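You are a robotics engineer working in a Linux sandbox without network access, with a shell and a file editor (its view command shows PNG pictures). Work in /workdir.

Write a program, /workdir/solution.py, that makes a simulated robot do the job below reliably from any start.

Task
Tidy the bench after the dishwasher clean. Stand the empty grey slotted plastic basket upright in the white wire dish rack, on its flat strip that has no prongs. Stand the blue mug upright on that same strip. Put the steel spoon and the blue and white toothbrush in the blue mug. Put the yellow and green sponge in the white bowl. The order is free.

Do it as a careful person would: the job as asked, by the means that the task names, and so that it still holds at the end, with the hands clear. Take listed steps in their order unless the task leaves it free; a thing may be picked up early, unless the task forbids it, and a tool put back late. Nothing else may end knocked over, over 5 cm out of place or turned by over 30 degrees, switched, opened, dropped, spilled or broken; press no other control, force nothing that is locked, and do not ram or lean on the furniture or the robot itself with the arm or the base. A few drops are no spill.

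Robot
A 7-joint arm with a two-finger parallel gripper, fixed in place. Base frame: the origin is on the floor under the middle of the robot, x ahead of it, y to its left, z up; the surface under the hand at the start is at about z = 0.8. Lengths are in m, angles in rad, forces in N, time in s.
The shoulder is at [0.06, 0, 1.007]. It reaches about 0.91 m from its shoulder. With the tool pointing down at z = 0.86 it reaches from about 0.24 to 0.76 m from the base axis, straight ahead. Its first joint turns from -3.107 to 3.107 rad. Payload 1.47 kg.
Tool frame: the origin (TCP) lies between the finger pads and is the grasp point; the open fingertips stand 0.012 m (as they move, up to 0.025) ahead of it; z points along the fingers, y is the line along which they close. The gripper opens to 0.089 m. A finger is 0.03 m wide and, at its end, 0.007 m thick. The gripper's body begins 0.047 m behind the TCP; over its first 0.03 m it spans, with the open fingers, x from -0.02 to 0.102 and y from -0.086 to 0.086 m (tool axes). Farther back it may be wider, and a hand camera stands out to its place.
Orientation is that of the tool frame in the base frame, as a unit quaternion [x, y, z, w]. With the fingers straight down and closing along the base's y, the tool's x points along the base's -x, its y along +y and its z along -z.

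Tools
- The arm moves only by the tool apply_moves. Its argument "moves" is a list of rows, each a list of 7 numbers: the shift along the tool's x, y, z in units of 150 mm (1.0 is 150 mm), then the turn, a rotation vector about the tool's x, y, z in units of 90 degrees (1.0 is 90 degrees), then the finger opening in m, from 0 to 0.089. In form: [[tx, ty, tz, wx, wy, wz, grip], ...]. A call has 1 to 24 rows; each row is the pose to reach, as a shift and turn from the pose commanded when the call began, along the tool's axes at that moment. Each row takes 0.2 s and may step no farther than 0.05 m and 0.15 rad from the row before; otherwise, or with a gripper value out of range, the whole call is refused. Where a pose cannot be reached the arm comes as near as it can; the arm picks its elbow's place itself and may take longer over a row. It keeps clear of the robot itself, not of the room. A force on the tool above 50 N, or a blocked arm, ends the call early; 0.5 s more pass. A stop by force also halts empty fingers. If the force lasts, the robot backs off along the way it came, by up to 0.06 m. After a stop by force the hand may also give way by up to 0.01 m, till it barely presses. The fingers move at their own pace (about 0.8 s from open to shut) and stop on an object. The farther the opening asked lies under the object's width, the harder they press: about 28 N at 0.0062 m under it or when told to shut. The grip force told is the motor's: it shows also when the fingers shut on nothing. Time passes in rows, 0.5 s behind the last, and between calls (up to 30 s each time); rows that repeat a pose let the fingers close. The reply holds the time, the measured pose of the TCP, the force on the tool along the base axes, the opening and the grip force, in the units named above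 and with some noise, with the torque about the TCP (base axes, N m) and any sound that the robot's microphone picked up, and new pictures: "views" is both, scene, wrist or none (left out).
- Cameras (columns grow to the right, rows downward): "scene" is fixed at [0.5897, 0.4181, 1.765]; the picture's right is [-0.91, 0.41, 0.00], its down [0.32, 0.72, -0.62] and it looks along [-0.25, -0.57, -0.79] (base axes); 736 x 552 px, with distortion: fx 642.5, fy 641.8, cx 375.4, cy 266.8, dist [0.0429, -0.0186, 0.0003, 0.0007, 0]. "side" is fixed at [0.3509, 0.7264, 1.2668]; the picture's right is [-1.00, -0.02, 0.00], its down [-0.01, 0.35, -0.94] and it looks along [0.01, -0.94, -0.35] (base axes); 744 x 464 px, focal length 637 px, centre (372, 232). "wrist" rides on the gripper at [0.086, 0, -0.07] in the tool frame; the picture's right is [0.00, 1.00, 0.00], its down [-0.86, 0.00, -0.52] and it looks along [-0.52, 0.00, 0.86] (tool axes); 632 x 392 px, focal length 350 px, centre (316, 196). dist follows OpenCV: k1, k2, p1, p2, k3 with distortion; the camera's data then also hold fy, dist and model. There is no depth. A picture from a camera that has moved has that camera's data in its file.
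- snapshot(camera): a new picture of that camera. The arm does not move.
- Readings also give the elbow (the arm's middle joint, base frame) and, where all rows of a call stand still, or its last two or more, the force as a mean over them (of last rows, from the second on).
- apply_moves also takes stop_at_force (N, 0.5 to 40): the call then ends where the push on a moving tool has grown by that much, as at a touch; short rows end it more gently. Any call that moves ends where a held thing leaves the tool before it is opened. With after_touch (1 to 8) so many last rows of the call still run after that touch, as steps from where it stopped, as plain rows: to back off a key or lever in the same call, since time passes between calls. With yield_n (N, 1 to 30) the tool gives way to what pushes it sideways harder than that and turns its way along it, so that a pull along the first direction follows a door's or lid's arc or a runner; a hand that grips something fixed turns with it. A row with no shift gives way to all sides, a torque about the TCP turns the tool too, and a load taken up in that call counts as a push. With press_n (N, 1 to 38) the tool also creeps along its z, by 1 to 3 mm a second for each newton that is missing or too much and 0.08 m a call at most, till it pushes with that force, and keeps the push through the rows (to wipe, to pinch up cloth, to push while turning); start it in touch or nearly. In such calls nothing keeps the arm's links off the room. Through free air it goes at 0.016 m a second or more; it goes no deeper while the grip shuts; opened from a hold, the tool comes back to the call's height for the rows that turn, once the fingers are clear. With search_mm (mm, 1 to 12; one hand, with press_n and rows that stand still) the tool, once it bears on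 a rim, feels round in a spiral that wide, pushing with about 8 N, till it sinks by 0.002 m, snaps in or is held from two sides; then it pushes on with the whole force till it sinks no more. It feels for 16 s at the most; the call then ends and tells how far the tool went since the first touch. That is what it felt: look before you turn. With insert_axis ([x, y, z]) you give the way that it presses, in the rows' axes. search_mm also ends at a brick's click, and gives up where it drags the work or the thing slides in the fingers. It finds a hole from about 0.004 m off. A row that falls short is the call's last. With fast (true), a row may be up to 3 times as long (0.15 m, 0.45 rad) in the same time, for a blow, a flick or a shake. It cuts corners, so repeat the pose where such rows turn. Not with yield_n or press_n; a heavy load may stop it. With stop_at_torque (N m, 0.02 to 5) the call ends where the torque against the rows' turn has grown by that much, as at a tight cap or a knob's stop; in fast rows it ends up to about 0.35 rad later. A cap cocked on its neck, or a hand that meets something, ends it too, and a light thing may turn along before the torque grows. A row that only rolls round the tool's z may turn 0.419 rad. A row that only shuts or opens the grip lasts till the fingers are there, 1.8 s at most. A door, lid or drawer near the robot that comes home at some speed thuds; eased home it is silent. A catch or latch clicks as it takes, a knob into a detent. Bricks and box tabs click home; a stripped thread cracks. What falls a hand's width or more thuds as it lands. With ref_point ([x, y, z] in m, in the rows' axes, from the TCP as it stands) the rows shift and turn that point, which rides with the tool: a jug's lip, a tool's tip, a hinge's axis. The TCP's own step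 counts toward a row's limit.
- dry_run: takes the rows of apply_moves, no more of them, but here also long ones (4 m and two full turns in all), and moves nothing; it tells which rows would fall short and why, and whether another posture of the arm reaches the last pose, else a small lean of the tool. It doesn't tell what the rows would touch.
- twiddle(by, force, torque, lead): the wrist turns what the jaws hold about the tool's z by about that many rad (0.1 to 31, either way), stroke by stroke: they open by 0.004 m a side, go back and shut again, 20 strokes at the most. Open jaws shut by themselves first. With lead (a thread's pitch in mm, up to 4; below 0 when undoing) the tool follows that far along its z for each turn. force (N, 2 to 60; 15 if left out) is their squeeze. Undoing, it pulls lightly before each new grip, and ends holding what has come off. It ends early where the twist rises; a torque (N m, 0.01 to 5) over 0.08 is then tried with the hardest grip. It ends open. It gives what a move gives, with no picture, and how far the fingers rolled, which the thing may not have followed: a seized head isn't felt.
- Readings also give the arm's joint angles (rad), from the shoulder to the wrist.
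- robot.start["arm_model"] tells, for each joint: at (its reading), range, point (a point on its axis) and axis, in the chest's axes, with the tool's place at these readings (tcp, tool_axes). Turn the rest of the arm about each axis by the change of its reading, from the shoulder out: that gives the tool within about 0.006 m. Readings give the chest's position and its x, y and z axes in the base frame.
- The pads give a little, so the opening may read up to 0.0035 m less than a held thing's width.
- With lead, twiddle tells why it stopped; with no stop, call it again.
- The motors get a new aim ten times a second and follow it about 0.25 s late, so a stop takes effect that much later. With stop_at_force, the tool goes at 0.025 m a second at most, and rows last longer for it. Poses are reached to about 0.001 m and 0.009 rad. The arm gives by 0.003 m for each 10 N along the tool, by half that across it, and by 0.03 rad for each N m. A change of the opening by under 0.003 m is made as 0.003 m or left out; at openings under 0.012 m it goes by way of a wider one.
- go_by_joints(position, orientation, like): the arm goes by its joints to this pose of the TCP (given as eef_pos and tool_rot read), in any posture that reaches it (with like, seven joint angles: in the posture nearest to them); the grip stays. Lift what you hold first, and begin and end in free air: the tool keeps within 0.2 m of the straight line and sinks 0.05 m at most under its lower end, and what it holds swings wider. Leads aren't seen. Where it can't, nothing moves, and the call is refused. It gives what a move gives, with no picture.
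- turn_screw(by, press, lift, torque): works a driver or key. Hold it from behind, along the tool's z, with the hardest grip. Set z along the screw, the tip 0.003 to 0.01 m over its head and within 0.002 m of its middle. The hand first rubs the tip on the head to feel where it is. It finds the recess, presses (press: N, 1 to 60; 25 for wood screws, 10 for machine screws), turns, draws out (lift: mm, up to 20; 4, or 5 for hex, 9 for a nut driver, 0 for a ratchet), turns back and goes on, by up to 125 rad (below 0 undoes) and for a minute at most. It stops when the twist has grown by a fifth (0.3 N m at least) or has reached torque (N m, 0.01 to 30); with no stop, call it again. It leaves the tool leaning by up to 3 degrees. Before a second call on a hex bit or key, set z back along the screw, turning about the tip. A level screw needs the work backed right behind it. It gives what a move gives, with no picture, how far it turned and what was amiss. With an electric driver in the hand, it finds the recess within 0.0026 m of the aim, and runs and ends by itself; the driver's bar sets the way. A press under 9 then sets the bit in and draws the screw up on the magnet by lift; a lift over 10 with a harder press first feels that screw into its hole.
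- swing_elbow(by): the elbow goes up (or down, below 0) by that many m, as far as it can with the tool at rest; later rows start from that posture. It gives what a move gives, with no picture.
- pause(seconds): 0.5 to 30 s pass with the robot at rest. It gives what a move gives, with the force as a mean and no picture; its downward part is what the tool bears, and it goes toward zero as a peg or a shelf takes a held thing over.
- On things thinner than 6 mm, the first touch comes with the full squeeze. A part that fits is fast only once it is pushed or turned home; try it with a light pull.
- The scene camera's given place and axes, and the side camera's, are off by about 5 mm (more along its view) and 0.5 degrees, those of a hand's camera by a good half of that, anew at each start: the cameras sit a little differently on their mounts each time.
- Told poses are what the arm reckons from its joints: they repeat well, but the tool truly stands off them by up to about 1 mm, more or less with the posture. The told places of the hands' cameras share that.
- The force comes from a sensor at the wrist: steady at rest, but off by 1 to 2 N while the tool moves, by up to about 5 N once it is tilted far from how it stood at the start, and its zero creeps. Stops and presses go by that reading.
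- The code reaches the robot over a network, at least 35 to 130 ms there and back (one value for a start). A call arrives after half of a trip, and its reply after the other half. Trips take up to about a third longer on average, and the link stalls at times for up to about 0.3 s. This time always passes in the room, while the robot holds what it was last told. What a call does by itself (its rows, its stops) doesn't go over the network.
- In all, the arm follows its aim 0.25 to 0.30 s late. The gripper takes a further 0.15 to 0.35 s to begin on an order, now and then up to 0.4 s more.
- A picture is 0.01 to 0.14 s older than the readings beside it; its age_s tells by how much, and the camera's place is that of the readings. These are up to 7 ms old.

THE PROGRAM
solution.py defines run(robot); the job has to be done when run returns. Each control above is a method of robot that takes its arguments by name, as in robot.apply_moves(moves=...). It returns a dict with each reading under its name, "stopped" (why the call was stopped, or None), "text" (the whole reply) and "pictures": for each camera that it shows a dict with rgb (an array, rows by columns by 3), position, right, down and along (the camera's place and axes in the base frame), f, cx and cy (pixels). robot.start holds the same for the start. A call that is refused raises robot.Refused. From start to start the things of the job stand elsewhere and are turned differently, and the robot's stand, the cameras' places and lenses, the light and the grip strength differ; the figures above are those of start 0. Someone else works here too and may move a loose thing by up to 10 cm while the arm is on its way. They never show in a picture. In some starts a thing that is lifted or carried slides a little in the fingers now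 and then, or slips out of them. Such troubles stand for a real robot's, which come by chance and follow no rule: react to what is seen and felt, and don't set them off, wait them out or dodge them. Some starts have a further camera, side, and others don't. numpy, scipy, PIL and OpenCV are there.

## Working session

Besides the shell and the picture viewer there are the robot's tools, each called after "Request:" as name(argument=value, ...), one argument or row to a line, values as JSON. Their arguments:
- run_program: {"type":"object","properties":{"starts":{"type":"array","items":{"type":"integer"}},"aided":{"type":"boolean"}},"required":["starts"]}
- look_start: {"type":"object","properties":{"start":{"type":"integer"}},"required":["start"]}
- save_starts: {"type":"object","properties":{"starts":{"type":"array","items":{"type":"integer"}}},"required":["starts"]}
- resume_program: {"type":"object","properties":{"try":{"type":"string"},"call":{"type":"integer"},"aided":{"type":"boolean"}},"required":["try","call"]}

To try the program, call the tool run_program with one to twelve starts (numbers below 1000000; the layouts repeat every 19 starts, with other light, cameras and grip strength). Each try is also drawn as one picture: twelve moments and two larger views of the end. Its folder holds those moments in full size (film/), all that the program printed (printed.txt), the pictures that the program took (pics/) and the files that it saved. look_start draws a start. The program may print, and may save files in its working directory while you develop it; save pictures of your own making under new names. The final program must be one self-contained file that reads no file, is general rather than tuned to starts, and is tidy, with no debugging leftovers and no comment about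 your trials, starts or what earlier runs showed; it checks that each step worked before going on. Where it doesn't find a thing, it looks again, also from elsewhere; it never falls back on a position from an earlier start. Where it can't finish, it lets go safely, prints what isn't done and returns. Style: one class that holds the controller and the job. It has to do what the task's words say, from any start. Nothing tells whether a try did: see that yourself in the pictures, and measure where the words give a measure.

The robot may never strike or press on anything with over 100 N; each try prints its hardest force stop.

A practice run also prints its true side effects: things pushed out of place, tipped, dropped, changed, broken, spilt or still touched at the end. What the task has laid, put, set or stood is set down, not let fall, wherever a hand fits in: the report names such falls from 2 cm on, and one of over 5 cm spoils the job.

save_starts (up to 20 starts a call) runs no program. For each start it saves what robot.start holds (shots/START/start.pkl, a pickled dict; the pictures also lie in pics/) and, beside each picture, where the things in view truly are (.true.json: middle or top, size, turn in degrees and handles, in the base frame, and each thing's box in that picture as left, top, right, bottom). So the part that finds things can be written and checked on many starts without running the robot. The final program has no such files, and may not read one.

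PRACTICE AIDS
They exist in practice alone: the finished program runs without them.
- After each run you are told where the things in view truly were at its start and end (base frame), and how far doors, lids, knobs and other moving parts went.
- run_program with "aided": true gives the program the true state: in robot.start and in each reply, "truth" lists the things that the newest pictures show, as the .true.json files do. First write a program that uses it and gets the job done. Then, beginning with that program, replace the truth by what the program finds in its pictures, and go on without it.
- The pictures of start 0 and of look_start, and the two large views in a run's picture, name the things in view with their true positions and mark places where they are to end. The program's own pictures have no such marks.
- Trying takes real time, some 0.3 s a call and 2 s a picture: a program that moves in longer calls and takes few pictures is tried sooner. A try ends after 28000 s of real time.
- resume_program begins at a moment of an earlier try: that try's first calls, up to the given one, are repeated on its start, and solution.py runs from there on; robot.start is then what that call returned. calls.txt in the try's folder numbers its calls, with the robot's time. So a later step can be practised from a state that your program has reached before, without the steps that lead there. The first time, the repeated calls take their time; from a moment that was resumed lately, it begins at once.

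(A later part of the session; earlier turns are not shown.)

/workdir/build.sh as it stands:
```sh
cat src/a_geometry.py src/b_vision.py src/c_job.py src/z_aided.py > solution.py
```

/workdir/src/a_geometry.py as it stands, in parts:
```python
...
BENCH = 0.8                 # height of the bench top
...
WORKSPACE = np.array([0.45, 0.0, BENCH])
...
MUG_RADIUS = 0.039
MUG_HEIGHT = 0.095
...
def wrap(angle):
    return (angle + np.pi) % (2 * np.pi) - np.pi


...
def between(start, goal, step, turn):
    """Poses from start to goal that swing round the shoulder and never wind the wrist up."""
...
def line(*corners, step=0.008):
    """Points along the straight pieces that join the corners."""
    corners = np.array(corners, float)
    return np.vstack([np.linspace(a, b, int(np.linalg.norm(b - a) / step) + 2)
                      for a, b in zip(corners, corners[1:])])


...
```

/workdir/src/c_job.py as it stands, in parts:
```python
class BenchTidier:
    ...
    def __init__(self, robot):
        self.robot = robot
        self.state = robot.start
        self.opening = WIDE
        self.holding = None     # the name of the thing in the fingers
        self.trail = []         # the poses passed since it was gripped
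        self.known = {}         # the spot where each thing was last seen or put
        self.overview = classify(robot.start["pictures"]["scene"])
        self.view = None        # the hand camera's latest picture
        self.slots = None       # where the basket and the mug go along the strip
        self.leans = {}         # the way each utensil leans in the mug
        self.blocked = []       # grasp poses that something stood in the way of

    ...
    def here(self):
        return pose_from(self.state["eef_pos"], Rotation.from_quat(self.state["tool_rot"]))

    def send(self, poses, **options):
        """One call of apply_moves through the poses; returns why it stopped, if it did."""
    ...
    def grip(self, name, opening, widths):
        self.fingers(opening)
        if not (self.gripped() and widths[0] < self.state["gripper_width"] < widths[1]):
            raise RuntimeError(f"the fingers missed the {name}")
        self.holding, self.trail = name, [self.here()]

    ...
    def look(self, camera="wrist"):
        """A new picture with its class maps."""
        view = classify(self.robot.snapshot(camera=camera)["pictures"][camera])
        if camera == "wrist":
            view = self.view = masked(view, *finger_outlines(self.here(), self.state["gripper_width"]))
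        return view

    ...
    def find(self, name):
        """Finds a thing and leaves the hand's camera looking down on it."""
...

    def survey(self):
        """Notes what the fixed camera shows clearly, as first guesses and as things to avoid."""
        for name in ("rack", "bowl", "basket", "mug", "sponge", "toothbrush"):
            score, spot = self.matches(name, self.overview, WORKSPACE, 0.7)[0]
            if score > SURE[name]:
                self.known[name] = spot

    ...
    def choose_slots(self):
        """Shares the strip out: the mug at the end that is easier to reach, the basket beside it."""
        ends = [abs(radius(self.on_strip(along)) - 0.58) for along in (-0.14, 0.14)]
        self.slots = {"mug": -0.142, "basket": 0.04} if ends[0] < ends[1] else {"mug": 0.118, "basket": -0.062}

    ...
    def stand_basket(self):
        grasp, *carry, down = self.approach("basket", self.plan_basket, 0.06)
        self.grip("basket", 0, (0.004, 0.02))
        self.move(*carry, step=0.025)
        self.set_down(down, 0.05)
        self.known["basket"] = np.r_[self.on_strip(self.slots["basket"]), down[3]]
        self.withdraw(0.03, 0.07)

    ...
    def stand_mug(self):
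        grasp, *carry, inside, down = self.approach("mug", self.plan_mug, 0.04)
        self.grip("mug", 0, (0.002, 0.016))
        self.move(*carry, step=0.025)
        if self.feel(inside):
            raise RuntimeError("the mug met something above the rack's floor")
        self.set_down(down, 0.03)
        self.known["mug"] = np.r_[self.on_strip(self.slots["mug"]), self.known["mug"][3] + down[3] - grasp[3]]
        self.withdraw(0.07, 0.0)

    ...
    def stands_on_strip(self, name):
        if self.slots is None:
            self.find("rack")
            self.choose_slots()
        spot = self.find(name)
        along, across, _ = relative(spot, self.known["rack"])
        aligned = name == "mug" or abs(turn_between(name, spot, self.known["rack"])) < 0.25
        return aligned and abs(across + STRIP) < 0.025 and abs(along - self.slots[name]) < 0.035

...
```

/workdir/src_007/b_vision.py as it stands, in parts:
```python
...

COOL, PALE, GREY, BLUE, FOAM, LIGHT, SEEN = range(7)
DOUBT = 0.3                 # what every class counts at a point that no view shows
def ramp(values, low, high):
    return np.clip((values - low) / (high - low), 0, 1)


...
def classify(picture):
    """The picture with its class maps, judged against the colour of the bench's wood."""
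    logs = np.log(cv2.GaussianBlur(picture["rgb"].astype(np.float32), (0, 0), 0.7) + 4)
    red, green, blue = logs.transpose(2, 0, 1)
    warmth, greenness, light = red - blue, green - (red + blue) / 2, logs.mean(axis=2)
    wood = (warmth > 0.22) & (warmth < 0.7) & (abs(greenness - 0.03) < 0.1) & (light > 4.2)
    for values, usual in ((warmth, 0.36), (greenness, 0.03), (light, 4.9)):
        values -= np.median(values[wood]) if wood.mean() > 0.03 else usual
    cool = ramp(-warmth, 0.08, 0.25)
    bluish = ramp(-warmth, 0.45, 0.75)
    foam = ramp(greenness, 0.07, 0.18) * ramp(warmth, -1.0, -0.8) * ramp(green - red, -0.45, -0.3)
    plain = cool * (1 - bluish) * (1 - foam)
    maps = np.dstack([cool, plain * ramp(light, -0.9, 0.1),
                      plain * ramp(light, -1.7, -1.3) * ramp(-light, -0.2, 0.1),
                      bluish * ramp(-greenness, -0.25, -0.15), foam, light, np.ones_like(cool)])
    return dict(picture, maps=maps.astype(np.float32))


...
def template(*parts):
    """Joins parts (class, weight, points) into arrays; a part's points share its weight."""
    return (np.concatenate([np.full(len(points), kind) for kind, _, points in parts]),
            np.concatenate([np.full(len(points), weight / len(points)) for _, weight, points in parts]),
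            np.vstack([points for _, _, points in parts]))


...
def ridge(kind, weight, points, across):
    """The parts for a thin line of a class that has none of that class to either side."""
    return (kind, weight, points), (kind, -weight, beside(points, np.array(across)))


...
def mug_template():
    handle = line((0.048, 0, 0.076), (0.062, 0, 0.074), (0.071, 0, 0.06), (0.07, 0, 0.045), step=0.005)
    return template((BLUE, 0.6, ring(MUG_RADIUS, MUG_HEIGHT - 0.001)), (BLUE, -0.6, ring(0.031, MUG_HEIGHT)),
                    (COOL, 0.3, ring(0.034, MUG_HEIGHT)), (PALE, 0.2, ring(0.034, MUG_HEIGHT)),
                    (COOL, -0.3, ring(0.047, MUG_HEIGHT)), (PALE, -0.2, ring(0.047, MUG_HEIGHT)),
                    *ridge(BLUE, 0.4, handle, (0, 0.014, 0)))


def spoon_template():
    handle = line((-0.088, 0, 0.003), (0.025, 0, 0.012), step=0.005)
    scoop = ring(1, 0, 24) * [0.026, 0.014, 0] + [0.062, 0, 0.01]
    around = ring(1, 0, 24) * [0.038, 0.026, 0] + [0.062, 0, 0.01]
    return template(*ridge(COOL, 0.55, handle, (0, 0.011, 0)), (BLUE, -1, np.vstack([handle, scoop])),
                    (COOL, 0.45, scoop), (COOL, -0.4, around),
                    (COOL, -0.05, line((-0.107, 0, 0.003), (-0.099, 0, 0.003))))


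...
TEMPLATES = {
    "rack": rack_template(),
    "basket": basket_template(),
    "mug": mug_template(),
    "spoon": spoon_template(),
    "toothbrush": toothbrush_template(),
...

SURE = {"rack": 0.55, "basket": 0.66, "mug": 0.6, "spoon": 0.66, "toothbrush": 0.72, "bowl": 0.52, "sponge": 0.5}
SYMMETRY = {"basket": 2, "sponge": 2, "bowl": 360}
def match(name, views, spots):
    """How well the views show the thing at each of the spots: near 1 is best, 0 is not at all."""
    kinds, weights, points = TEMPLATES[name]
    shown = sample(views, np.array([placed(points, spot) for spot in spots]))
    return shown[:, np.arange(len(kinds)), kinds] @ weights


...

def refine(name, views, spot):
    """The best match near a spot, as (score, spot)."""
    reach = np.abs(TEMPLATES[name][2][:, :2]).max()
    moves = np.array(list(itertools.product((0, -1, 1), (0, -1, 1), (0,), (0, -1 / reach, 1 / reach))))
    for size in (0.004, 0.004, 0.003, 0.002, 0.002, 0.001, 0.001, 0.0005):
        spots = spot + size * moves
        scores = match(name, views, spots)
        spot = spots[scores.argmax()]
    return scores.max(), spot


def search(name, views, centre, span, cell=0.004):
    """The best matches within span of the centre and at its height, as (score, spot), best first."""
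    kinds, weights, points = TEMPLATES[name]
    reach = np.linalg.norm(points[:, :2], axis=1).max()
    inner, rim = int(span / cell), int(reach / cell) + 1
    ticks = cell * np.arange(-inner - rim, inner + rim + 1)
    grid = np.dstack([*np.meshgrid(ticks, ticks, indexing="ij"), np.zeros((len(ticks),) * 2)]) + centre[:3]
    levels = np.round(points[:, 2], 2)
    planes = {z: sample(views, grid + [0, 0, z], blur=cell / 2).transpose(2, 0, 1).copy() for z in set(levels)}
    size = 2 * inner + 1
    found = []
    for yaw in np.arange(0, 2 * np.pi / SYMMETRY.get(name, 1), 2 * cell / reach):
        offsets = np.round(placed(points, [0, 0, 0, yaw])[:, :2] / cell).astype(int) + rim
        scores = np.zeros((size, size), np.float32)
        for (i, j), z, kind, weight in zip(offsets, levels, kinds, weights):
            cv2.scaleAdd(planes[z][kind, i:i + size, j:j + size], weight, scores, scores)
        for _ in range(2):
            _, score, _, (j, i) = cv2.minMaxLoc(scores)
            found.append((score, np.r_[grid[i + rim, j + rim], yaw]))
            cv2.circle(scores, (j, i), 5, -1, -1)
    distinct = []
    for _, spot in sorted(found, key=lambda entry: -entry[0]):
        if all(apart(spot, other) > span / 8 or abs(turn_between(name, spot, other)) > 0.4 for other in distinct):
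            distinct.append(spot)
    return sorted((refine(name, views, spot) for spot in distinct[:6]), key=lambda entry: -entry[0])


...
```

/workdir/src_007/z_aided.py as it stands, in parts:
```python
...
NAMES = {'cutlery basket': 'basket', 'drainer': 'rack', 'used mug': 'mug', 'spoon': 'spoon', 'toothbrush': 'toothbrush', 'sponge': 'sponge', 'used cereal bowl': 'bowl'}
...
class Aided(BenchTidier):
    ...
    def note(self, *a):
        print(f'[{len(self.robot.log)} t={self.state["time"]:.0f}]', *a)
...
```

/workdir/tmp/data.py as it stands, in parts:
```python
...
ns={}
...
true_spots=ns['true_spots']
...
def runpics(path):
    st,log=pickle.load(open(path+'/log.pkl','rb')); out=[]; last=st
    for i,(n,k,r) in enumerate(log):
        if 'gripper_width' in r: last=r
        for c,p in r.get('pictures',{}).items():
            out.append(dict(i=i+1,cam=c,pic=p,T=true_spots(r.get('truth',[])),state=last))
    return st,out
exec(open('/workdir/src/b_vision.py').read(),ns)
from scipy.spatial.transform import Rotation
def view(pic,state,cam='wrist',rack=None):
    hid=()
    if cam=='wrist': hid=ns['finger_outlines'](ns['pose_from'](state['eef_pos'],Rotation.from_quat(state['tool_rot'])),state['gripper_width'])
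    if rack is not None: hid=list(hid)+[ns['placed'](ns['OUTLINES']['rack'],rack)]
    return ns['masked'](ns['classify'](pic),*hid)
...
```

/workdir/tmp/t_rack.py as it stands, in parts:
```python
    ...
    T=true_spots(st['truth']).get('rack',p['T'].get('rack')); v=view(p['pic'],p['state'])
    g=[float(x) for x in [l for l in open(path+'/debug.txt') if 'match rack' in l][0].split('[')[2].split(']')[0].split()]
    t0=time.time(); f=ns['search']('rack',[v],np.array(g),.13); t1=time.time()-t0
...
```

View /workdir/tmp/a.jpg

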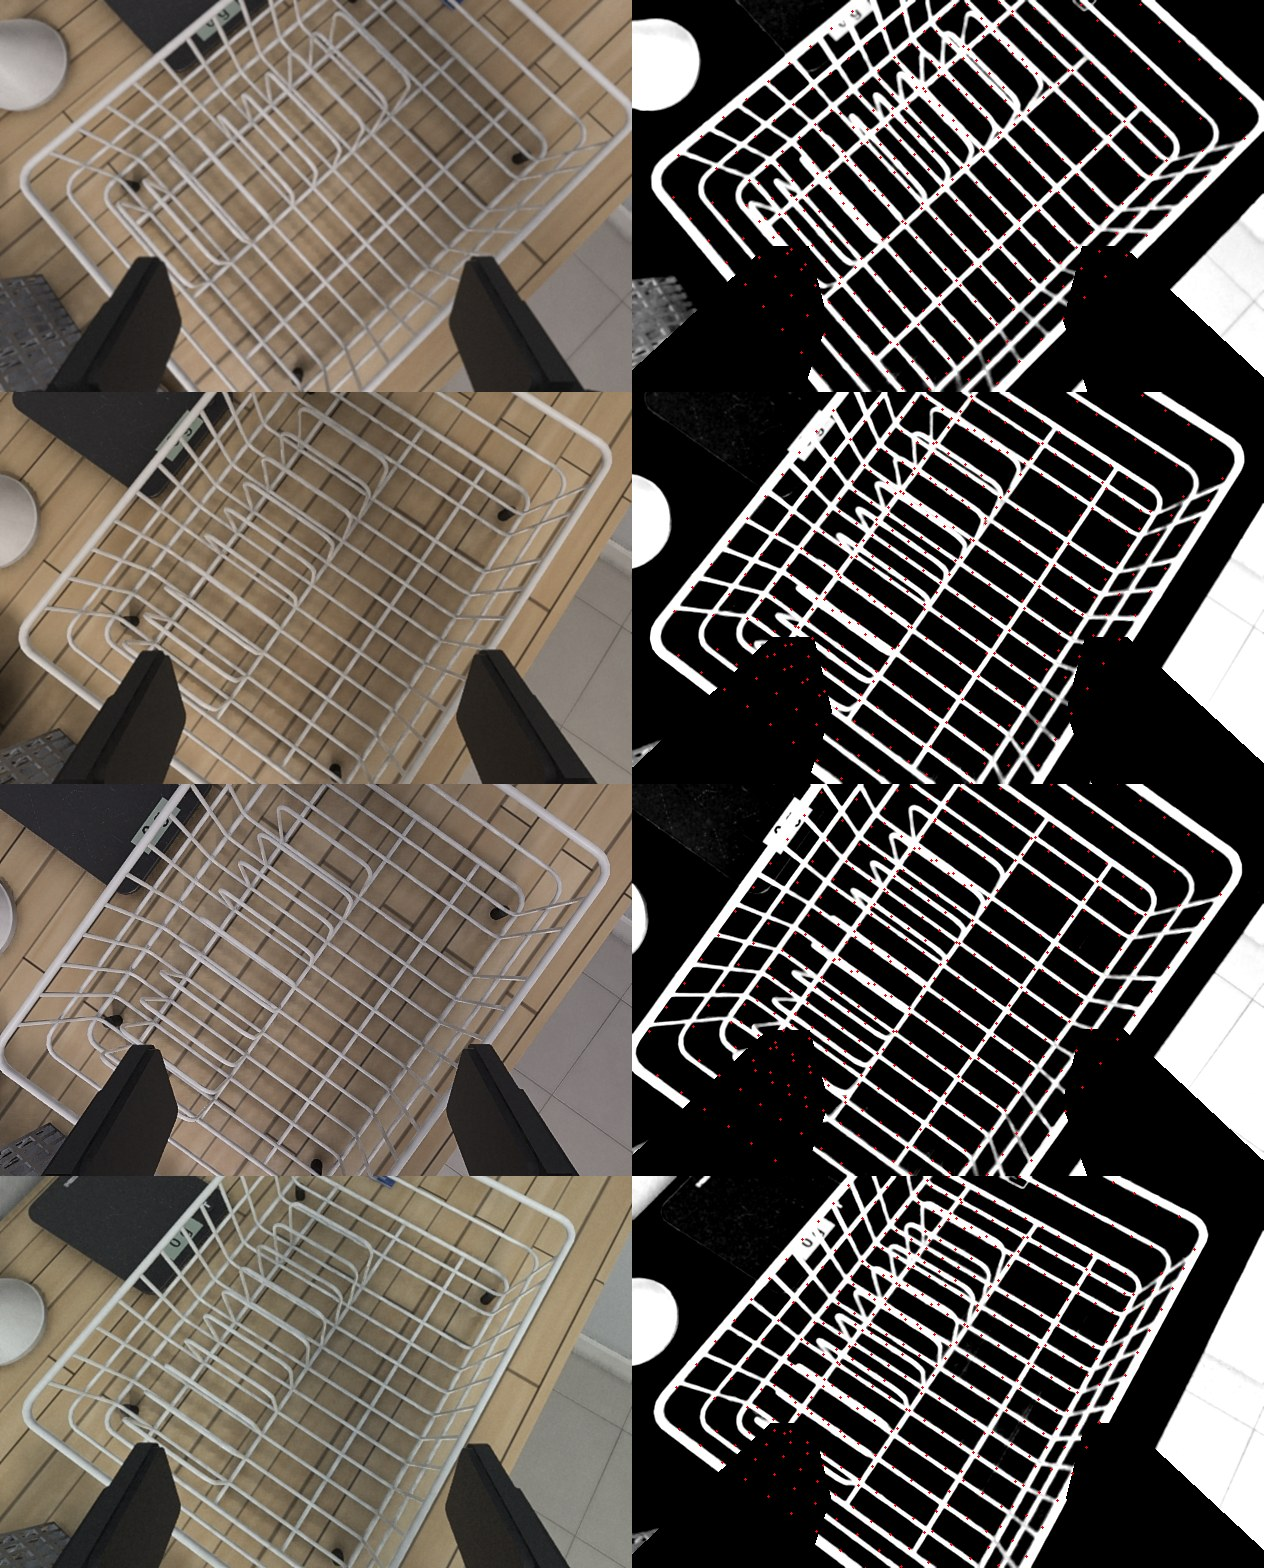

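```bash
cd /workdir && cat > tmp/t_rack2.py <<'E'
import sys,time; sys.path.insert(0,'/workdir/tmp')
from data import *
import itertools
np.set_printoptions(precision=1,suppress=True,linewidth=200)
def ref(v,spot):
    moves=np.array(list(itertools.product((0,-1,1),(0,-1,1),(0,-2,2),(0,-5,5))))
    for size in (.003,.003,.002,.002,.001,.001,.001,.0005,.0005):
        spots=spot+size*moves; sc=ns['match']('rack',[v],spots); spot=spots[sc.argmax()]
    return sc.max(),spot
for path in sorted(glob.glob(sys.argv[1])):
    st,pics=runpics(path); p=[p for p in pics if p['cam']=='wrist'][0]
    T=true_spots(st['truth']).get('rack',p['T'].get('rack')); v=view(p['pic'],p['state'])
    R=np.array([v['right'],v['down'],v['along']])
    o=[]
    for sh in (0,.03,-.03):
        s,q=ref(v,np.r_[ns['placed']([sh,0,0],T),T[3]]); o.append(f"{s:.2f} {R@(q-T)[:3]*1000 if sh==0 else ''}")
    print(path[5:],f"true {ns['refine']('rack',[v],T)[0]:.2f}",*o,'f',round(v['f'],1),v.get('dist'))
E
python3 tmp/t_rack2.py 'runs/00[78]_*'
```

```text
007_start1 true 0.99 1.24 [-1.5 -1.3  5.2] 0.94  0.84  f 349.9 None
007_start10 true 1.03 1.30 [-6.5  0.1 -4.1] 0.92  0.89  f 349.9 None
007_start13 true 1.00 1.22 [-0.6  0.2 -4.1] 0.93  0.84  f 349.9 None
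007_start15 true 0.72 1.21 [ 0.1  2.7 -6. ] 0.85  0.89  f 349.9 None
007_start16 true 1.10 1.10 [ 1.1 -2.2  1.1] 0.84  0.85  f 349.9 None
007_start17 true 1.13 1.14 [ 3.1 -0.6 -1. ] 0.90  0.88  f 349.9 None
007_start18 true 1.07 1.12 [ 1.4  3.6 -3.6] 0.87  0.84  f 349.9 None
007_start8 true 1.16 1.16 [-1.5  2.7 -0.1] 0.90  0.91  f 349.9 None
008_start13 true 1.02 1.22 [-0.6 -0.1 -3. ] 0.94  0.84  f 349.9 None
008_start16 true 1.10 1.10 [ 1.4 -2.6  1.1] 0.84  0.84  f 349.9 None
008_start19 true 1.07 1.12 [ 1.6  1.1 -2.1] 0.85  0.86  f 349.9 None
008_start20 true 0.66 1.19 [ 1.  -0.8 -6.9] 0.90  0.86  f 349.9 None
008_start21 true 1.27 1.27 [-0.   0.7  0.9] 0.88  0.89  f 349.9 None
008_start22 true 1.17 1.17 [-0.3 -2.6 -0.9] 0.88  0.89  f 349.9 None
008_start23 true 0.99 1.20 [ 0.2  1.5 -4.5] 0.94  0.89  f 349.9 None
008_start24 true 0.52 1.15 [ 0.6  0.1 -8.1] 0.88  0.86  f 349.9 None
008_start25 true 0.56 1.20 [-0.4 -2.9 -6.7] 0.92  0.91  f 349.9 None
008_start26 true 0.90 1.14 [ 2.5 -0.1 -5. ] 0.84  0.84  f 349.9 None
008_start27 true 0.53 1.08 [ 0.4  0.3 -6. ] 0.85  0.85  f 349.9 None
008_start28 true 1.16 1.16 [-2.1  1.2 -2.1] 0.83  0.87  f 349.9 None
```

```bash
cd /workdir && cat > tmp/mugfit.py <<'E'
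import sys,time; sys.path.insert(0,'/workdir/tmp')
from data import *
ring,placed,sample,apart=ns['ring'],ns['placed'],ns['sample'],ns['apart']
data=[]
for path in sorted(glob.glob('runs/00[678]_*')):
    st,pics=runpics(path); k=0; seen=[]
    for p in pics:
        if p['cam']!='wrist' or 'dist' in p['pic']: continue
        st_=p['state']; key=np.r_[st_['eef_pos'],st_['tool_rot']]
        sig=np.r_[key,[p['T'].get(n,np.zeros(4))[0] for n in('mug','spoon','toothbrush')]]
        if any(np.abs(sig-s).max()<.01 for s in seen): continue
        seen.append(sig)
        if st_['eef_pos'][2]<1.09 or st_['gripper_width']<.08: continue
        pic=p['pic']; a=np.array(pic['along'])
        if a[2]>-.7: continue
        c=np.array(pic['position'])+a*(.85-pic['position'][2])/a[2]
        T=p['T'].get('mug'); near=T is not None and apart(T,c)<.1
        if not near and (len(seen)%3): continue
        data.append(dict(run=path[5:],i=p['i'],pic=pic,state={k:st_[k] for k in('eef_pos','tool_rot','gripper_width')},T=T,near=near,c=c,utensils=sum(T is not None and n in p['T'] and apart(p['T'][n],T)<.05 for n in('spoon','toothbrush'))))
print(len(data),sum(d['near'] for d in data)); pickle.dump(data,open('tmp/mugdata.pkl','wb'))
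E
python3 tmp/mugfit.py; python3 - <<'E'
import sys; sys.path.insert(0,'/workdir/tmp')
from data import *
np.set_printoptions(precision=2,suppress=True,linewidth=200)
ring,placed,sample,apart=ns['ring'],ns['placed'],ns['sample'],ns['apart']
data=pickle.load(open('/workdir/tmp/mugdata.pkl','rb'))
R=[.005,.012,.02,.026,.03,.034,.037,.039,.042,.047,.055]; F=[]
for d in data:
    if not d['near']: continue
    v=view(d['pic'],d['state']); s,q=ns['refine']('mug',[v],d['T'])
    F.append(sample([v],np.array([placed(ring(r,.095),q) for r in R])).mean(axis=1))
F=np.array(F)
for k,n in enumerate('COOL PALE GREY BLUE FOAM LIGHT'.split()):
    print(n,'mean',F[:,:,k].mean(0),'sd',F[:,:,k].std(0))
E
```

```text
252 135
COOL mean [0.74 0.74 0.75 0.76 0.78 0.92 0.98 0.93 0.43 0.23 0.35] sd [0.29 0.28 0.26 0.16 0.1  0.06 0.04 0.1  0.15 0.11 0.15]
PALE mean [0.1  0.08 0.06 0.16 0.39 0.7  0.85 0.57 0.27 0.13 0.25] sd [0.1  0.06 0.05 0.06 0.08 0.08 0.13 0.09 0.11 0.07 0.13]
GREY mean [0.6  0.66 0.68 0.72 0.73 0.66 0.41 0.47 0.25 0.1  0.15] sd [0.33 0.26 0.23 0.15 0.12 0.15 0.19 0.16 0.12 0.06 0.08]
BLUE mean [0.13 0.05 0.01 0.   0.   0.   0.04 0.21 0.07 0.05 0.04] sd [0.3  0.11 0.03 0.   0.   0.01 0.04 0.1  0.04 0.02 0.02]
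FOAM mean [0. 0. 0. 0. 0. 0. 0. 0. 0. 0. 0.] sd [0. 0. 0. 0. 0. 0. 0. 0. 0. 0. 0.]
LIGHT mean [-0.87 -0.97 -1.06 -0.82 -0.43 -0.13  0.04 -0.14 -0.31 -0.3  -0.19] sd [0.24 0.13 0.1  0.11 0.11 0.1  0.14 0.13 0.12 0.13 0.12]
```

```bash
cd /workdir && python3 - <<'E'
p='src/b_vision.py'; s=open(p).read()
s=s.replace("COOL, PALE, GREY, BLUE, FOAM, LIGHT, SEEN = range(7)","COOL, PALE, GREY, DARK, BLUE, FOAM, LIGHT, SEEN = range(8)")
s=s.replace('''ramp(-light, -0.2, 0.1),
                      bluish''','''ramp(-light, -0.2, 0.1), ramp(-light, 0.4, 0.8),
                      bluish''')
a=s.index('def refine('); b=s.index('def search(')
s=s[:a]+'''def refine(name, views, spot):
    """The best match near a spot, as (score, spot). The rack's fine mesh needs its range fitted too."""
    reach = np.abs(TEMPLATES[name][2][:, :2]).max()
    rises = (0, -1.5, 1.5) if name == "rack" else (0,)
    moves = np.array(list(itertools.product((0, -1, 1), (0, -1, 1), rises, (0, -1 / reach, 1 / reach))))
    for size in (0.004, 0.004, 0.003, 0.002, 0.002, 0.001, 0.001, 0.0005):
        spots = spot + size * moves
        scores = match(name, views, spots)
        spot = spots[scores.argmax()]
    return scores.max(), spot


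'''+s[b:]
open(p,'w').write(s)
E
cat > tmp/mugvar.py <<'E'
import sys; sys.path.insert(0,'/workdir/tmp')
from data import *
globals().update({k:v for k,v in ns.items() if not k.startswith('__') and k not in('view',)})
np.set_printoptions(precision=2,suppress=True,linewidth=200)
data=pickle.load(open('/workdir/tmp/mugdata.pkl','rb'))
H=MUG_HEIGHT
handle = line((0.048, 0, 0.076), (0.062, 0, 0.074), (0.071, 0, 0.06), (0.07, 0, 0.045), step=0.005)
V={'old':TEMPLATES['mug'],
'a':template((BLUE,.8,ring(.0395,H-.001)),(BLUE,-.8,ring(.031,H)),(COOL,.35,ring(.036,H)),(PALE,.3,ring(.0365,H)),(COOL,-.3,ring(.047,H)),(PALE,-.15,ring(.047,H)),(PALE,-.25,ring(.018,H,18)),(DARK,.15,ring(.018,H,18)),(DARK,-.3,ring(.036,H)),*ridge(BLUE,.2,handle,(0,.014,0))),
'b':template((BLUE,1.,ring(.0395,H-.001)),(BLUE,-1.,ring(.032,H)),(COOL,.3,ring(.036,H)),(PALE,.35,ring(.0365,H)),(COOL,-.3,ring(.047,H)),(PALE,-.2,ring(.047,H)),(PALE,-.1,ring(.018,H,18)),(DARK,.1,ring(.018,H,18)),*ridge(BLUE,.22,handle,(0,.014,0))),
}
for name in sys.argv[1:]:
    TEMPLATES['mug']=V[name]; tr=[];fa=[];ye=[]
    for d in data[::1]:
        v=view(d['pic'],d['state']); z=.824 if d['T'] is not None and d['near'] and d['T'][2]>.81 else .8
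        f=search('mug',[v],np.r_[d['c'][:2],z],.13)
        if d['near']:
            t=[(s,q) for s,q in f if apart(q,d['T'])<.015]
            tr.append(t[0][0] if t else 0)
            if t and not d['utensils']: ye.append(abs(np.degrees(wrap(t[0][1][3]-d['T'][3]))))
        fa.append(max([s for s,q in f if d['T'] is None or apart(q,d['T'])>.02] or [0]))
    print(name,'true',np.sort(tr)[:8],np.median(tr),'false',np.sort(fa)[-8:],'yaw',np.sort(ye)[-5:],flush=True)
E
(python3 tmp/mugvar.py old a & python3 tmp/mugvar.py b; wait)
```

```text
old true [0.   0.71 0.72 0.73 0.73 0.73 0.73 0.74] 0.8550734428223223 false [0.59 0.59 0.59 0.6  0.61 0.63 0.63 0.65] yaw [6.19 6.24 6.8  7.31 7.56]
b true [0.7  0.87 0.88 0.88 0.89 0.9  0.9  0.91] 1.0379470409302618 false [0.5  0.52 0.53 0.57 0.58 0.58 0.6  0.61] yaw [4.98 5.17 5.41 5.54 6.85]
a true [0.72 0.87 0.87 0.87 0.88 0.88 0.89 0.89] 1.0201245229966136 false [0.41 0.42 0.43 0.44 0.5  0.51 0.52 0.53] yaw [5.1  5.29 5.38 5.42 6.85]
```

```bash
cd /workdir && python3 - <<'E'
p='src/b_vision.py'; s=open(p).read()
a=s.index('    return template((BLUE, 0.6, ring(MUG_RADIUS'); b=s.index('def spoon_template')
s=s[:a]+'''    lip, inside, outside = ring(0.0363, MUG_HEIGHT), ring(0.018, MUG_HEIGHT, 18), ring(0.047, MUG_HEIGHT)
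    return template((BLUE, 0.8, ring(0.0395, MUG_HEIGHT - 0.001)), (BLUE, -0.8, ring(0.031, MUG_HEIGHT)),
                    (COOL, 0.35, lip), (PALE, 0.3, lip), (DARK, -0.3, lip),
                    (COOL, -0.3, outside), (PALE, -0.15, outside), (PALE, -0.25, inside), (DARK, 0.15, inside),
                    *ridge(BLUE, 0.2, handle, (0, 0.014, 0)))


'''+s[b:]
s=s.replace('SURE = {"rack": 0.55, "basket": 0.66, "mug": 0.6,','SURE = {"rack": 0.75, "basket": 0.66, "mug": 0.62,')
open(p,'w').write(s)
E
cat > tmp/t2.py <<'E'
import sys,time; sys.path.insert(0,'/workdir/tmp')
from data import *
globals().update({k:v for k,v in ns.items() if not k.startswith('__') and k not in('view',)})
np.set_printoptions(precision=2,suppress=True,linewidth=200)
name=sys.argv[1]; out={}
for path in sorted(glob.glob(sys.argv[2])):
    st,pics=runpics(path); T=true_spots(st['truth'])
    for c in('scene','side'):
        if c in st['pictures'] and name in T:
            f=search(name,[classify(st['pictures'][c])],WORKSPACE,.7,.005); out.setdefault(c,[]).append(f'{f[0][0]:.2f}/{apart(f[0][1],T[name])*1000:.0f}')
    if name=='mug':
      for p in pics:
        z=p['state']['eef_pos'][2]
        if p['cam']=='wrist' and z<1.05 and 'mug' in p['T'] and apart(np.array(p['state']['eef_pos']),p['T']['mug'])<.06:
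            f=search(name,[view(p['pic'],p['state'])],p['T']['mug'],.13); out.setdefault('hover' if z>.97 else 'close',[]).append(f"{f[0][0]:.2f}/{apart(f[0][1],p['T'][name])*1000:.0f}")
for k,v in out.items(): print(name,k,*v)
E
(python3 tmp/t2.py mug 'runs/008_*' & python3 tmp/t2.py rack 'runs/008_*'; wait)
```

```text
mug scene 0.78/4 0.75/7 0.69/12 0.87/10 0.70/4 0.91/0 0.83/15 0.83/3 0.77/10 0.86/8 0.99/14 0.84/7
mug side 0.58/13 0.67/4 0.72/6 0.51/7 0.74/4 0.70/5 0.62/15 0.78/8 0.60/5 0.71/4 0.46/6 0.61/12
mug hover 0.99/1 0.99/2 1.04/1 0.82/2 0.84/2 0.87/1 0.86/2 0.95/2 1.03/3 0.86/2 0.97/3 0.93/3 0.95/3 0.93/3 0.98/4 1.05/1 0.90/3
mug close 0.80/1 0.71/3 0.77/1 0.63/1 0.63/2 0.63/1 0.63/3 0.75/4 0.81/4 0.63/2 0.65/3 0.61/3 0.65/3 0.65/3 0.71/4 0.71/2 0.72/3
rack scene 0.93/13 0.87/3 0.87/7 0.90/13 1.14/7 0.99/9 1.00/11 0.94/5 0.67/11 0.80/6 1.14/15 0.87/4
rack side 0.22/17 0.31/2 0.22/9 0.21/11 0.57/12 0.16/10 0.37/14 0.32/9 0.26/6 0.14/260 0.33/9 0.30/1
```

```bash
cd /workdir && sed -i 's/SURE = {"rack": 0.75/SURE = {"rack": 0.65/' src/b_vision.py && python3 - <<'E'
p='src/c_job.py'; s=open(p).read()
def rep(a,b):
    global s
    assert s.count(a)==1,(a,s.count(a))
    s=s.replace(a,b)
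rep('''        self.slots = None ''','''        self.camera_error = 0   # how far that camera sits ahead of its told place
        self.slots = None ''')
rep('''        if camera == "wrist":
            view = self.view''','''        if camera == "wrist":
            view["position"] = view["position"] + self.camera_error * np.array(view["along"])
            view = self.view''')
rep('''    def survey(self):''','''    def find_rack(self):
        """Finds the rack, and from its known size how far off the hand's camera sits."""
        rack, along = self.find("rack"), np.array(self.view["along"])
        error = (BENCH - rack[2]) / along[2]
        self.known["rack"] = rack + np.r_[error * along, 0]
        self.camera_error += error

    def survey(self):''')
rep('''        if self.slots is None:
            self.find("rack")
            self.choose_slots()
''','''        self.find_rack()
        if self.slots is None:
            self.choose_slots()
''')
rep('''        self.grip("basket", 0, (0.004, 0.02))
        self.move(*carry, step=0.025)''','''        self.grip("basket", 0, (0.004, 0.02))
        self.move(*carry)''')
rep('''        self.grip("mug", 0, (0.002, 0.016))
        self.move(*carry, step=0.025)''','''        self.grip("mug", 0, (0.002, 0.016))
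        self.move(*carry)''')
open(p,'w').write(s)
E
cat > src/y_drop.py <<'E'

class Aided(Aided):
    """Practice only: lets go of a carried thing on purpose, to see how it lands."""
    DROPS = ('basket', 'mug')
    dropped = ()
    def move(self, *goals, step=0.03):
        if self.holding in self.DROPS and self.holding not in self.dropped and len(goals) > 2:
            rng = np.random.default_rng(int(self.robot.start['pictures']['scene']['rgb'].sum()) + len(self.dropped))
            poses, start = [], self.here()
            for goal in goals:
                poses += between(start, goal, step, .14); start = goal
            k = int(rng.uniform(.1, 1) * len(poses))
            name = self.holding; self.dropped += (name,)
            for first in range(0, k, 20):
                self.send(poses[first:min(k, first + 20)])
            self.holding = None; self.opening = self.state['gripper_width'] + .008
            self.send((poses[k:k + 3] + [poses[-1]] * 3)[:3]); self.send([self.here()] * 8)
            self.robot.snapshot(camera='scene')
            t = [t for t in self.robot.log[-1][2]['truth'] if NAMES.get(t['name']) == name]
            self.note('DROP', name, f'{k}/{len(poses)}', poses[k][:3], t and (t[0]['centre'], t[0].get('tilt')))
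            raise RuntimeError(f'the {name} slipped from the fingers')
        super().move(*goals, step=step)
    def ensure(self, check, step):
        if step not in (self.stand_basket, self.stand_mug) or self.seen_steps.count(step): return None
        self.seen_steps.append(step)
        return super().ensure(check, step)
    seen_steps = []
    def guesses(self, name):
        return itertools.islice(super().guesses(name), 2)
E
cat src/a_geometry.py src/b_vision.py src/c_job.py src/z_aided.py src/y_drop.py > solution.py; python3 -c "import solution"
```

```text
(no output)
```

Request:
run_program(
  starts=[29,30,31,32,33,34,35,36],
  aided=true,
)

```text
start 29: the program ran to its end; ended at 260 s after 156 calls; force stops 0; side effects: cutlery basket tipped; used mug was dropped, not set down; used mug was let fall 9 cm into its place; picture: runs/009_start29/film.png
truly, at the start (base frame, m): cutlery basket middle [0.623, 0.267, 0.891], turned -50.0 degrees; drainer top [0.797, -0.08, 0.824], turned -45.0 degrees; used mug middle [0.347, 0.303, 0.847], turned -154.0 degrees; spoon middle [0.555, 0.109, 0.809], turned 41.0 degrees; toothbrush middle [0.355, 0.136, 0.808], turned 134.0 degrees; sponge middle [0.538, 0.388, 0.816]; used cereal bowl middle [0.747, 0.439, 0.834], turned -133.0 degrees
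truly, at the end (base frame, m): cutlery basket middle [0.783, -0.099, 0.907], turned -132.0 degrees; drainer top [0.797, -0.08, 0.824], turned -45.0 degrees; used mug middle [0.728, 0.064, 0.872], turned 10.0 degrees; spoon middle [0.555, 0.109, 0.809], turned 41.0 degrees; toothbrush middle [0.355, 0.136, 0.808], turned 134.0 degrees; sponge middle [0.538, 0.388, 0.816]; used cereal bowl middle [0.747, 0.439, 0.834], turned -133.0 degrees
truly, parts that move: spray bottle trigger turns from 0 (shut) to 20 (open) degrees: -0 at the start, -0 to -0 on the way, -0 at the end; left bench drawer slides from 0 (shut) to 420 (open) mm: 0 at the start, 0 to 0 on the way, 0 at the end; kitchen scale tare button slides from 0 (shut) to 2 (open) mm: -0 at the start, -0 to -0 on the way, -0 at the end; right bench drawer slides from 0 (shut) to 420 (open) mm: 0 at the start, 0 to 0 on the way, 0 at the end

start 30: the program ran to its end; ended at 207 s after 125 calls; force stops 0; side effects: used mug tipped; used mug was dropped, not set down; cutlery basket was dropped, not set down; used mug was let fall 16 cm into its place; picture: runs/009_start30/film.png
truly, at the start (base frame, m): cutlery basket middle [0.623, 0.267, 0.891], turned -50.0 degrees; drainer top [0.797, -0.08, 0.824], turned -45.0 degrees; used mug middle [0.404, 0.147, 0.847], turned -135.0 degrees; spoon middle [0.555, 0.109, 0.809], turned 41.0 degrees; toothbrush middle [0.404, 0.371, 0.808], turned 133.0 degrees; sponge middle [0.603, 0.465, 0.816]; used cereal bowl middle [0.764, 0.396, 0.834], turned -45.0 degrees
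truly, at the end (base frame, m): cutlery basket middle [0.825, -0.078, 0.915], turned -141.0 degrees; drainer top [0.797, -0.08, 0.824], turned -45.0 degrees; used mug middle [0.526, 0.135, 0.833], turned 173.0 degrees; spoon middle [0.499, 0.149, 0.809], turned 75.0 degrees; toothbrush middle [0.404, 0.371, 0.808], turned 133.0 degrees; sponge middle [0.603, 0.465, 0.816]; used cereal bowl middle [0.764, 0.396, 0.834], turned -45.0 degrees
truly, parts that move: spray bottle trigger turns from 0 (shut) to 20 (open) degrees: -0 at the start, -0 to -0 on the way, -0 at the end; left bench drawer slides from 0 (shut) to 420 (open) mm: 0 at the start, 0 to 0 on the way, 0 at the end; kitchen scale tare button slides from 0 (shut) to 2 (open) mm: -0 at the start, -0 to -0 on the way, -0 at the end; right bench drawer slides from 0 (shut) to 420 (open) mm: 0 at the start, 0 to 0 on the way, 0 at the end

start 31: the program ran to its end; ended at 199 s after 119 calls; force stops 0; side effects: used mug was dropped, not set down; used mug was let fall 14 cm into its place; picture: runs/009_start31/film.png
truly, at the start (base frame, m): cutlery basket middle [0.542, -0.259, 0.9], turned -89.0 degrees; drainer top [0.407, -0.62, 0.824], turned -90.0 degrees; used mug middle [0.419, -0.084, 0.847], turned 22.0 degrees; spoon middle [0.37, -0.318, 0.809], turned 0.0 degrees; toothbrush middle [0.369, -0.231, 0.809], turned 1.0 degrees; sponge middle [0.662, -0.063, 0.816]; used cereal bowl middle [0.72, -0.26, 0.834], turned -90.0 degrees; dish rack middle [0.49, -0.62, 0.863], turned -90.0 degrees
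truly, at the end (base frame, m): cutlery basket middle [0.411, -0.69, 0.915], turned 167.0 degrees; drainer top [0.407, -0.62, 0.824], turned -90.0 degrees; used mug middle [0.395, -0.498, 0.872], turned -118.0 degrees; spoon middle [0.37, -0.318, 0.809], turned 0.0 degrees; toothbrush middle [0.348, -0.178, 0.808], turned 28.0 degrees; sponge middle [0.662, -0.063, 0.816]; used cereal bowl middle [0.72, -0.26, 0.834], turned -90.0 degrees; measuring cup middle [0.574, 0.107, 0.828], turned -125.0 degrees
truly, parts that move: kitchen scale tare button slides from 0 (shut) to 2 (open) mm: -0 at the start, -0 to -0 on the way, -0 at the end; spray bottle trigger turns from 0 (shut) to 20 (open) degrees: -0 at the start, -0 to -0 on the way, -0 at the end; left bench drawer slides from 0 (shut) to 420 (open) mm: 0 at the start, 0 to 0 on the way, 0 at the end; right bench drawer slides from 0 (shut) to 420 (open) mm: 0 at the start, 0 to 0 on the way, 0 at the end

start 32: the program ran to its end; ended at 231 s after 138 calls; force stops 0; side effects: none; picture: runs/009_start32/film.png
truly, at the start (base frame, m): cutlery basket middle [0.588, 0.373, 0.891], turned -50.0 degrees; drainer top [0.761, 0.026, 0.824], turned -45.0 degrees; used mug middle [0.404, 0.409, 0.847], turned 4.0 degrees; spoon middle [0.52, 0.215, 0.809], turned 41.0 degrees; toothbrush middle [0.336, 0.296, 0.808], turned -47.0 degrees; sponge middle [0.542, 0.533, 0.816]; used cereal bowl middle [0.728, 0.502, 0.834], turned -45.0 degrees
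truly, at the end (base frame, m): cutlery basket middle [0.761, 0.246, 1.006], turned -135.0 degrees; drainer top [0.762, 0.026, 0.824], turned -45.0 degrees; used mug middle [0.676, 0.125, 0.872], turned -10.0 degrees; spoon middle [0.532, 0.213, 0.809], turned 87.0 degrees; toothbrush middle [0.336, 0.296, 0.808], turned -47.0 degrees; sponge middle [0.542, 0.533, 0.816]; used cereal bowl middle [0.728, 0.502, 0.834], turned -45.0 degrees
truly, parts that move: kitchen scale tare button slides from 0 (shut) to 2 (open) mm: -0 at the start, -0 to -0 on the way, -0 at the end; spray bottle trigger turns from 0 (shut) to 20 (open) degrees: -0 at the start, -0 to -0 on the way, -0 at the end; left bench drawer slides from 0 (shut) to 420 (open) mm: 0 at the start, 0 to 0 on the way, 0 at the end; right bench drawer slides from 0 (shut) to 420 (open) mm: 0 at the start, 0 to 0 on the way, 0 at the end

start 33: the program ran to its end; ended at 214 s after 133 calls; force stops 0; side effects: used mug tipped; used mug was dropped, not set down; used mug was let fall 17 cm into its place; picture: runs/009_start33/film.png
truly, at the start (base frame, m): cutlery basket middle [0.623, 0.196, 0.891], turned -50.0 degrees; drainer top [0.797, -0.151, 0.824], turned -45.0 degrees; used mug middle [0.442, 0.294, 0.847], turned 77.0 degrees; spoon middle [0.555, 0.038, 0.809], turned 41.0 degrees; toothbrush middle [0.438, 0.133, 0.808], turned 45.0 degrees; sponge middle [0.642, 0.465, 0.816]; used cereal bowl middle [0.764, 0.325, 0.834], turned -45.0 degrees
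truly, at the end (base frame, m): cutlery basket middle [0.814, -0.174, 0.915], turned -135.0 degrees; used mug middle [0.579, 0.33, 0.831], turned 11.0 degrees; spoon middle [0.555, 0.038, 0.809], turned 41.0 degrees; toothbrush middle [0.438, 0.133, 0.808], turned 45.0 degrees; sponge middle [0.642, 0.465, 0.816]; used cereal bowl middle [0.764, 0.325, 0.834], turned -45.0 degrees
truly, parts that move: spray bottle trigger turns from 0 (shut) to 20 (open) degrees: -0 at the start, -0 to -0 on the way, -0 at the end; left bench drawer slides from 0 (shut) to 420 (open) mm: 0 at the start, 0 to 0 on the way, 0 at the end; kitchen scale tare button slides from 0 (shut) to 2 (open) mm: -0 at the start, -0 to -0 on the way, -0 at the end; right bench drawer slides from 0 (shut) to 420 (open) mm: 0 at the start, 0 to 0 on the way, 0 at the end

start 34: the program ran to its end; ended at 302 s after 167 calls; force stops 0; side effects: cutlery basket tipped; used mug tipped; cutlery basket was dropped, not set down; used mug was dropped, not set down; used mug was let fall 15 cm into its place; picture: runs/009_start34/film.png
truly, at the start (base frame, m): cutlery basket middle [0.579, 0.148, 0.891], turned -95.0 degrees; drainer top [0.47, -0.228, 0.824], turned -86.0 degrees; used mug middle [0.435, 0.449, 0.847], turned 96.0 degrees; spoon middle [0.419, 0.084, 0.809], turned -4.0 degrees; toothbrush middle [0.29, 0.211, 0.808], turned -86.0 degrees; sponge middle [0.556, 0.332, 0.816]; used cereal bowl middle [0.77, 0.14, 0.834], turned -90.0 degrees; dish rack middle [0.553, -0.222, 0.863], turned -86.0 degrees
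truly, at the end (base frame, m): cutlery basket middle [0.441, -0.193, 0.907], turned -176.0 degrees; drainer top [0.47, -0.228, 0.824], turned -86.0 degrees; used mug middle [0.434, 0.417, 0.831], turned -17.0 degrees; spoon middle [0.419, 0.084, 0.809], turned -4.0 degrees; toothbrush middle [0.29, 0.211, 0.808], turned -86.0 degrees; sponge middle [0.557, 0.33, 0.816]; used cereal bowl middle [0.77, 0.14, 0.834], turned -90.0 degrees; dish rack middle [0.553, -0.222, 0.863], turned -86.0 degrees
truly, parts that move: kitchen scale tare button slides from 0 (shut) to 2 (open) mm: -0 at the start, -0 to -0 on the way, -0 at the end; spray bottle trigger turns from 0 (shut) to 20 (open) degrees: -0 at the start, -0 to -0 on the way, -0 at the end; left bench drawer slides from 0 (shut) to 420 (open) mm: 0 at the start, 0 to 0 on the way, 0 at the end; right bench drawer slides from 0 (shut) to 420 (open) mm: 0 at the start, 0 to 0 on the way, 0 at the end

start 35: the program ran to its end; ended at 169 s after 100 calls; force stops 0; side effects: used mug tipped; used mug was dropped, not set down; used mug was let fall 15 cm into its place; picture: runs/009_start35/film.png
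truly, at the start (base frame, m): cutlery basket middle [0.529, -0.202, 0.891], turned -95.0 degrees; drainer top [0.407, -0.57, 0.824], turned -90.0 degrees; used mug middle [0.368, -0.001, 0.847], turned -108.0 degrees; spoon middle [0.369, -0.266, 0.809], turned -4.0 degrees; toothbrush middle [0.259, -0.094, 0.808], turned -108.0 degrees; sponge middle [0.741, 0.001, 0.816]; used cereal bowl middle [0.72, -0.21, 0.834], turned -90.0 degrees; measuring cup middle [0.574, 0.157, 0.828], turned -125.0 degrees
truly, at the end (base frame, m): cutlery basket middle [0.407, -0.612, 0.915], turned -180.0 degrees; drainer top [0.407, -0.57, 0.824], turned -90.0 degrees; used mug middle [0.558, -0.119, 0.856], turned -121.0 degrees; spoon middle [0.369, -0.266, 0.809], turned -4.0 degrees; toothbrush middle [0.259, -0.094, 0.808], turned -108.0 degrees; sponge middle [0.741, 0.001, 0.816]; used cereal bowl middle [0.72, -0.21, 0.834], turned -90.0 degrees; measuring cup middle [0.574, 0.157, 0.828], turned -125.0 degrees; lid middle [0.87, -0.1, 1.027], turned -90.0 degrees
truly, parts that move: kitchen scale tare button slides from 0 (shut) to 2 (open) mm: -0 at the start, -0 to -0 on the way, -0 at the end; spray bottle trigger turns from 0 (shut) to 20 (open) degrees: -0 at the start, -0 to -0 on the way, -0 at the end; left bench drawer slides from 0 (shut) to 420 (open) mm: 0 at the start, 0 to 0 on the way, 0 at the end; right bench drawer slides from 0 (shut) to 420 (open) mm: 0 at the start, 0 to 0 on the way, 0 at the end

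start 36: the program ran to its end; ended at 174 s after 106 calls; force stops 0; side effects: used mug tipped; cutlery basket was dropped, not set down; used mug was dropped, not set down; used mug was let fall 7 cm into its place; picture: runs/009_start36/film.png
truly, at the start (base frame, m): cutlery basket middle [0.529, -0.152, 0.891], turned -95.0 degrees; drainer top [0.407, -0.52, 0.824], turned -90.0 degrees; used mug middle [0.296, -0.049, 0.847], turned -98.0 degrees; spoon middle [0.369, -0.216, 0.809], turned -4.0 degrees; toothbrush middle [0.296, -0.154, 0.808], turned -9.0 degrees; sponge middle [0.628, 0.037, 0.816]; used cereal bowl middle [0.72, -0.16, 0.834], turned -90.0 degrees
truly, at the end (base frame, m): cutlery basket middle [0.387, -0.524, 0.915], turned 180.0 degrees; drainer top [0.407, -0.52, 0.824], turned -90.0 degrees; used mug middle [0.397, -0.096, 0.831], turned -113.0 degrees; spoon middle [0.369, -0.216, 0.809], turned -4.0 degrees; toothbrush middle [0.296, -0.154, 0.808], turned -9.0 degrees; sponge middle [0.628, 0.037, 0.816]; used cereal bowl middle [0.72, -0.16, 0.834], turned -90.0 degrees; lid middle [0.87, -0.05, 1.027], turned -90.0 degrees; mug middle [0.83, -0.1, 1.427], turned -140.0 degrees; measuring cup middle [0.574, 0.207, 0.828], turned -125.0 degrees
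truly, parts that move: spray bottle trigger turns from 0 (shut) to 20 (open) degrees: -0 at the start, -0 to -0 on the way, -0 at the end; kitchen scale tare button slides from 0 (shut) to 2 (open) mm: -0 at the start, -0 to -0 on the way, -0 at the end; left bench drawer slides from 0 (shut) to 420 (open) mm: 0 at the start, 0 to 0 on the way, 0 at the end; right bench drawer slides from 0 (shut) to 420 (open) mm: 0 at the start, 0 to 0 on the way, 0 at the end
```

```bash
cd /workdir && grep -h -E "DROP" runs/009_*/debug.txt | cut -c1-130; python3 - <<'E'
import sys,re; sys.path.insert(0,'tmp')
from data import *
ims=[]
for path in sorted(glob.glob('runs/009_*')):
    st,log=pickle.load(open(path+'/log.pkl','rb'))
    for l in open(path+'/debug.txt'):
        if 'DROP' in l:
            i=int(l[1:].split()[0]); name=l.split()[3]
            r=log[i][2]; p=r['pictures']['scene']; t=[t for t in r['truth'] if ns['NAMES'].get(t['name'])==name]
            # first wrist picture that shows it afterwards
            for n,k,r2 in log[i:]:
                p2=r2.get('pictures',{}).get('wrist'); t2=[t for t in r2.get('truth',[]) if ns['NAMES'].get(t['name'])==name]
                if p2 and t2:
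                    x,y=ns['project'](p2,np.array(t2[0]['centre'])).astype(int)
                    if 60<x<570 and 40<y<330:
                        x=np.clip(x,170,462); y=np.clip(y,130,262); im=p2['rgb'][y-130:y+130,x-170:x+170,::-1].copy(); cv2.putText(im,f"{path[-2:]} {name} {t2[0]['tilt']}",(3,16),0,.6,(0,0,255),2); ims.append(im); break
while len(ims)%4: ims.append(ims[0]*0)
cv2.imwrite('tmp/a.jpg',np.vstack([np.hstack(ims[i:i+4]) for i in range(0,len(ims),4)]),[1,88])
E
```

```text
[18 t=37] DROP basket 18/25 [ 0.768 -0.009  1.132] ([0.765, -0.082, 0.906], 62)
[81 t=146] DROP mug 32/34 [0.709 0.014 1.047] ([0.728, 0.064, 0.872], 0)
[18 t=37] DROP basket 20/25 [ 0.776 -0.064  1.132] ([0.825, -0.078, 0.915], 0)
[79 t=134] DROP mug 12/18 [0.599 0.084 1.047] ([0.526, 0.135, 0.833], 89)
[19 t=36] DROP basket 3/25 [ 0.54  -0.265  1.054] ([0.541, -0.235, 0.891], 0)
[81 t=132] DROP mug 23/24 [ 0.437 -0.476  1.047] ([0.429, -0.536, 0.872], 0)
[18 t=35] DROP basket 12/24 [0.676 0.236 1.132] ([0.717, 0.214, 1.008], 15)
[53 t=84] DROP mug 14/21 [0.586 0.24  1.047] ([0.593, 0.286, 0.851], 8)
[22 t=44] DROP basket 14/24 [ 0.741 -0.002  1.132] ([0.753, -0.078, 0.915], 0)
[86 t=144] DROP mug 12/24 [0.55  0.217 1.047] ([0.579, 0.33, 0.831], 89)
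[18 t=40] DROP basket 16/28 [ 0.553 -0.124  1.132] ([0.441, -0.193, 0.907], 62)
[144 t=266] DROP mug 9/36 [0.547 0.345 1.047] ([0.434, 0.417, 0.831], 89)
[20 t=43] DROP basket 23/24 [ 0.406 -0.612  1.036] ([0.407, -0.612, 0.915], 0)
[52 t=92] DROP mug 10/24 [ 0.444 -0.111  1.047] ([0.558, -0.119, 0.856], 89)
[44 t=82] DROP basket 23/28 [ 0.409 -0.497  1.132] ([0.387, -0.524, 0.915], 0)
[88 t=147] DROP mug 3/21 [ 0.35  -0.042  0.963] ([0.397, -0.096, 0.831], 89)
```

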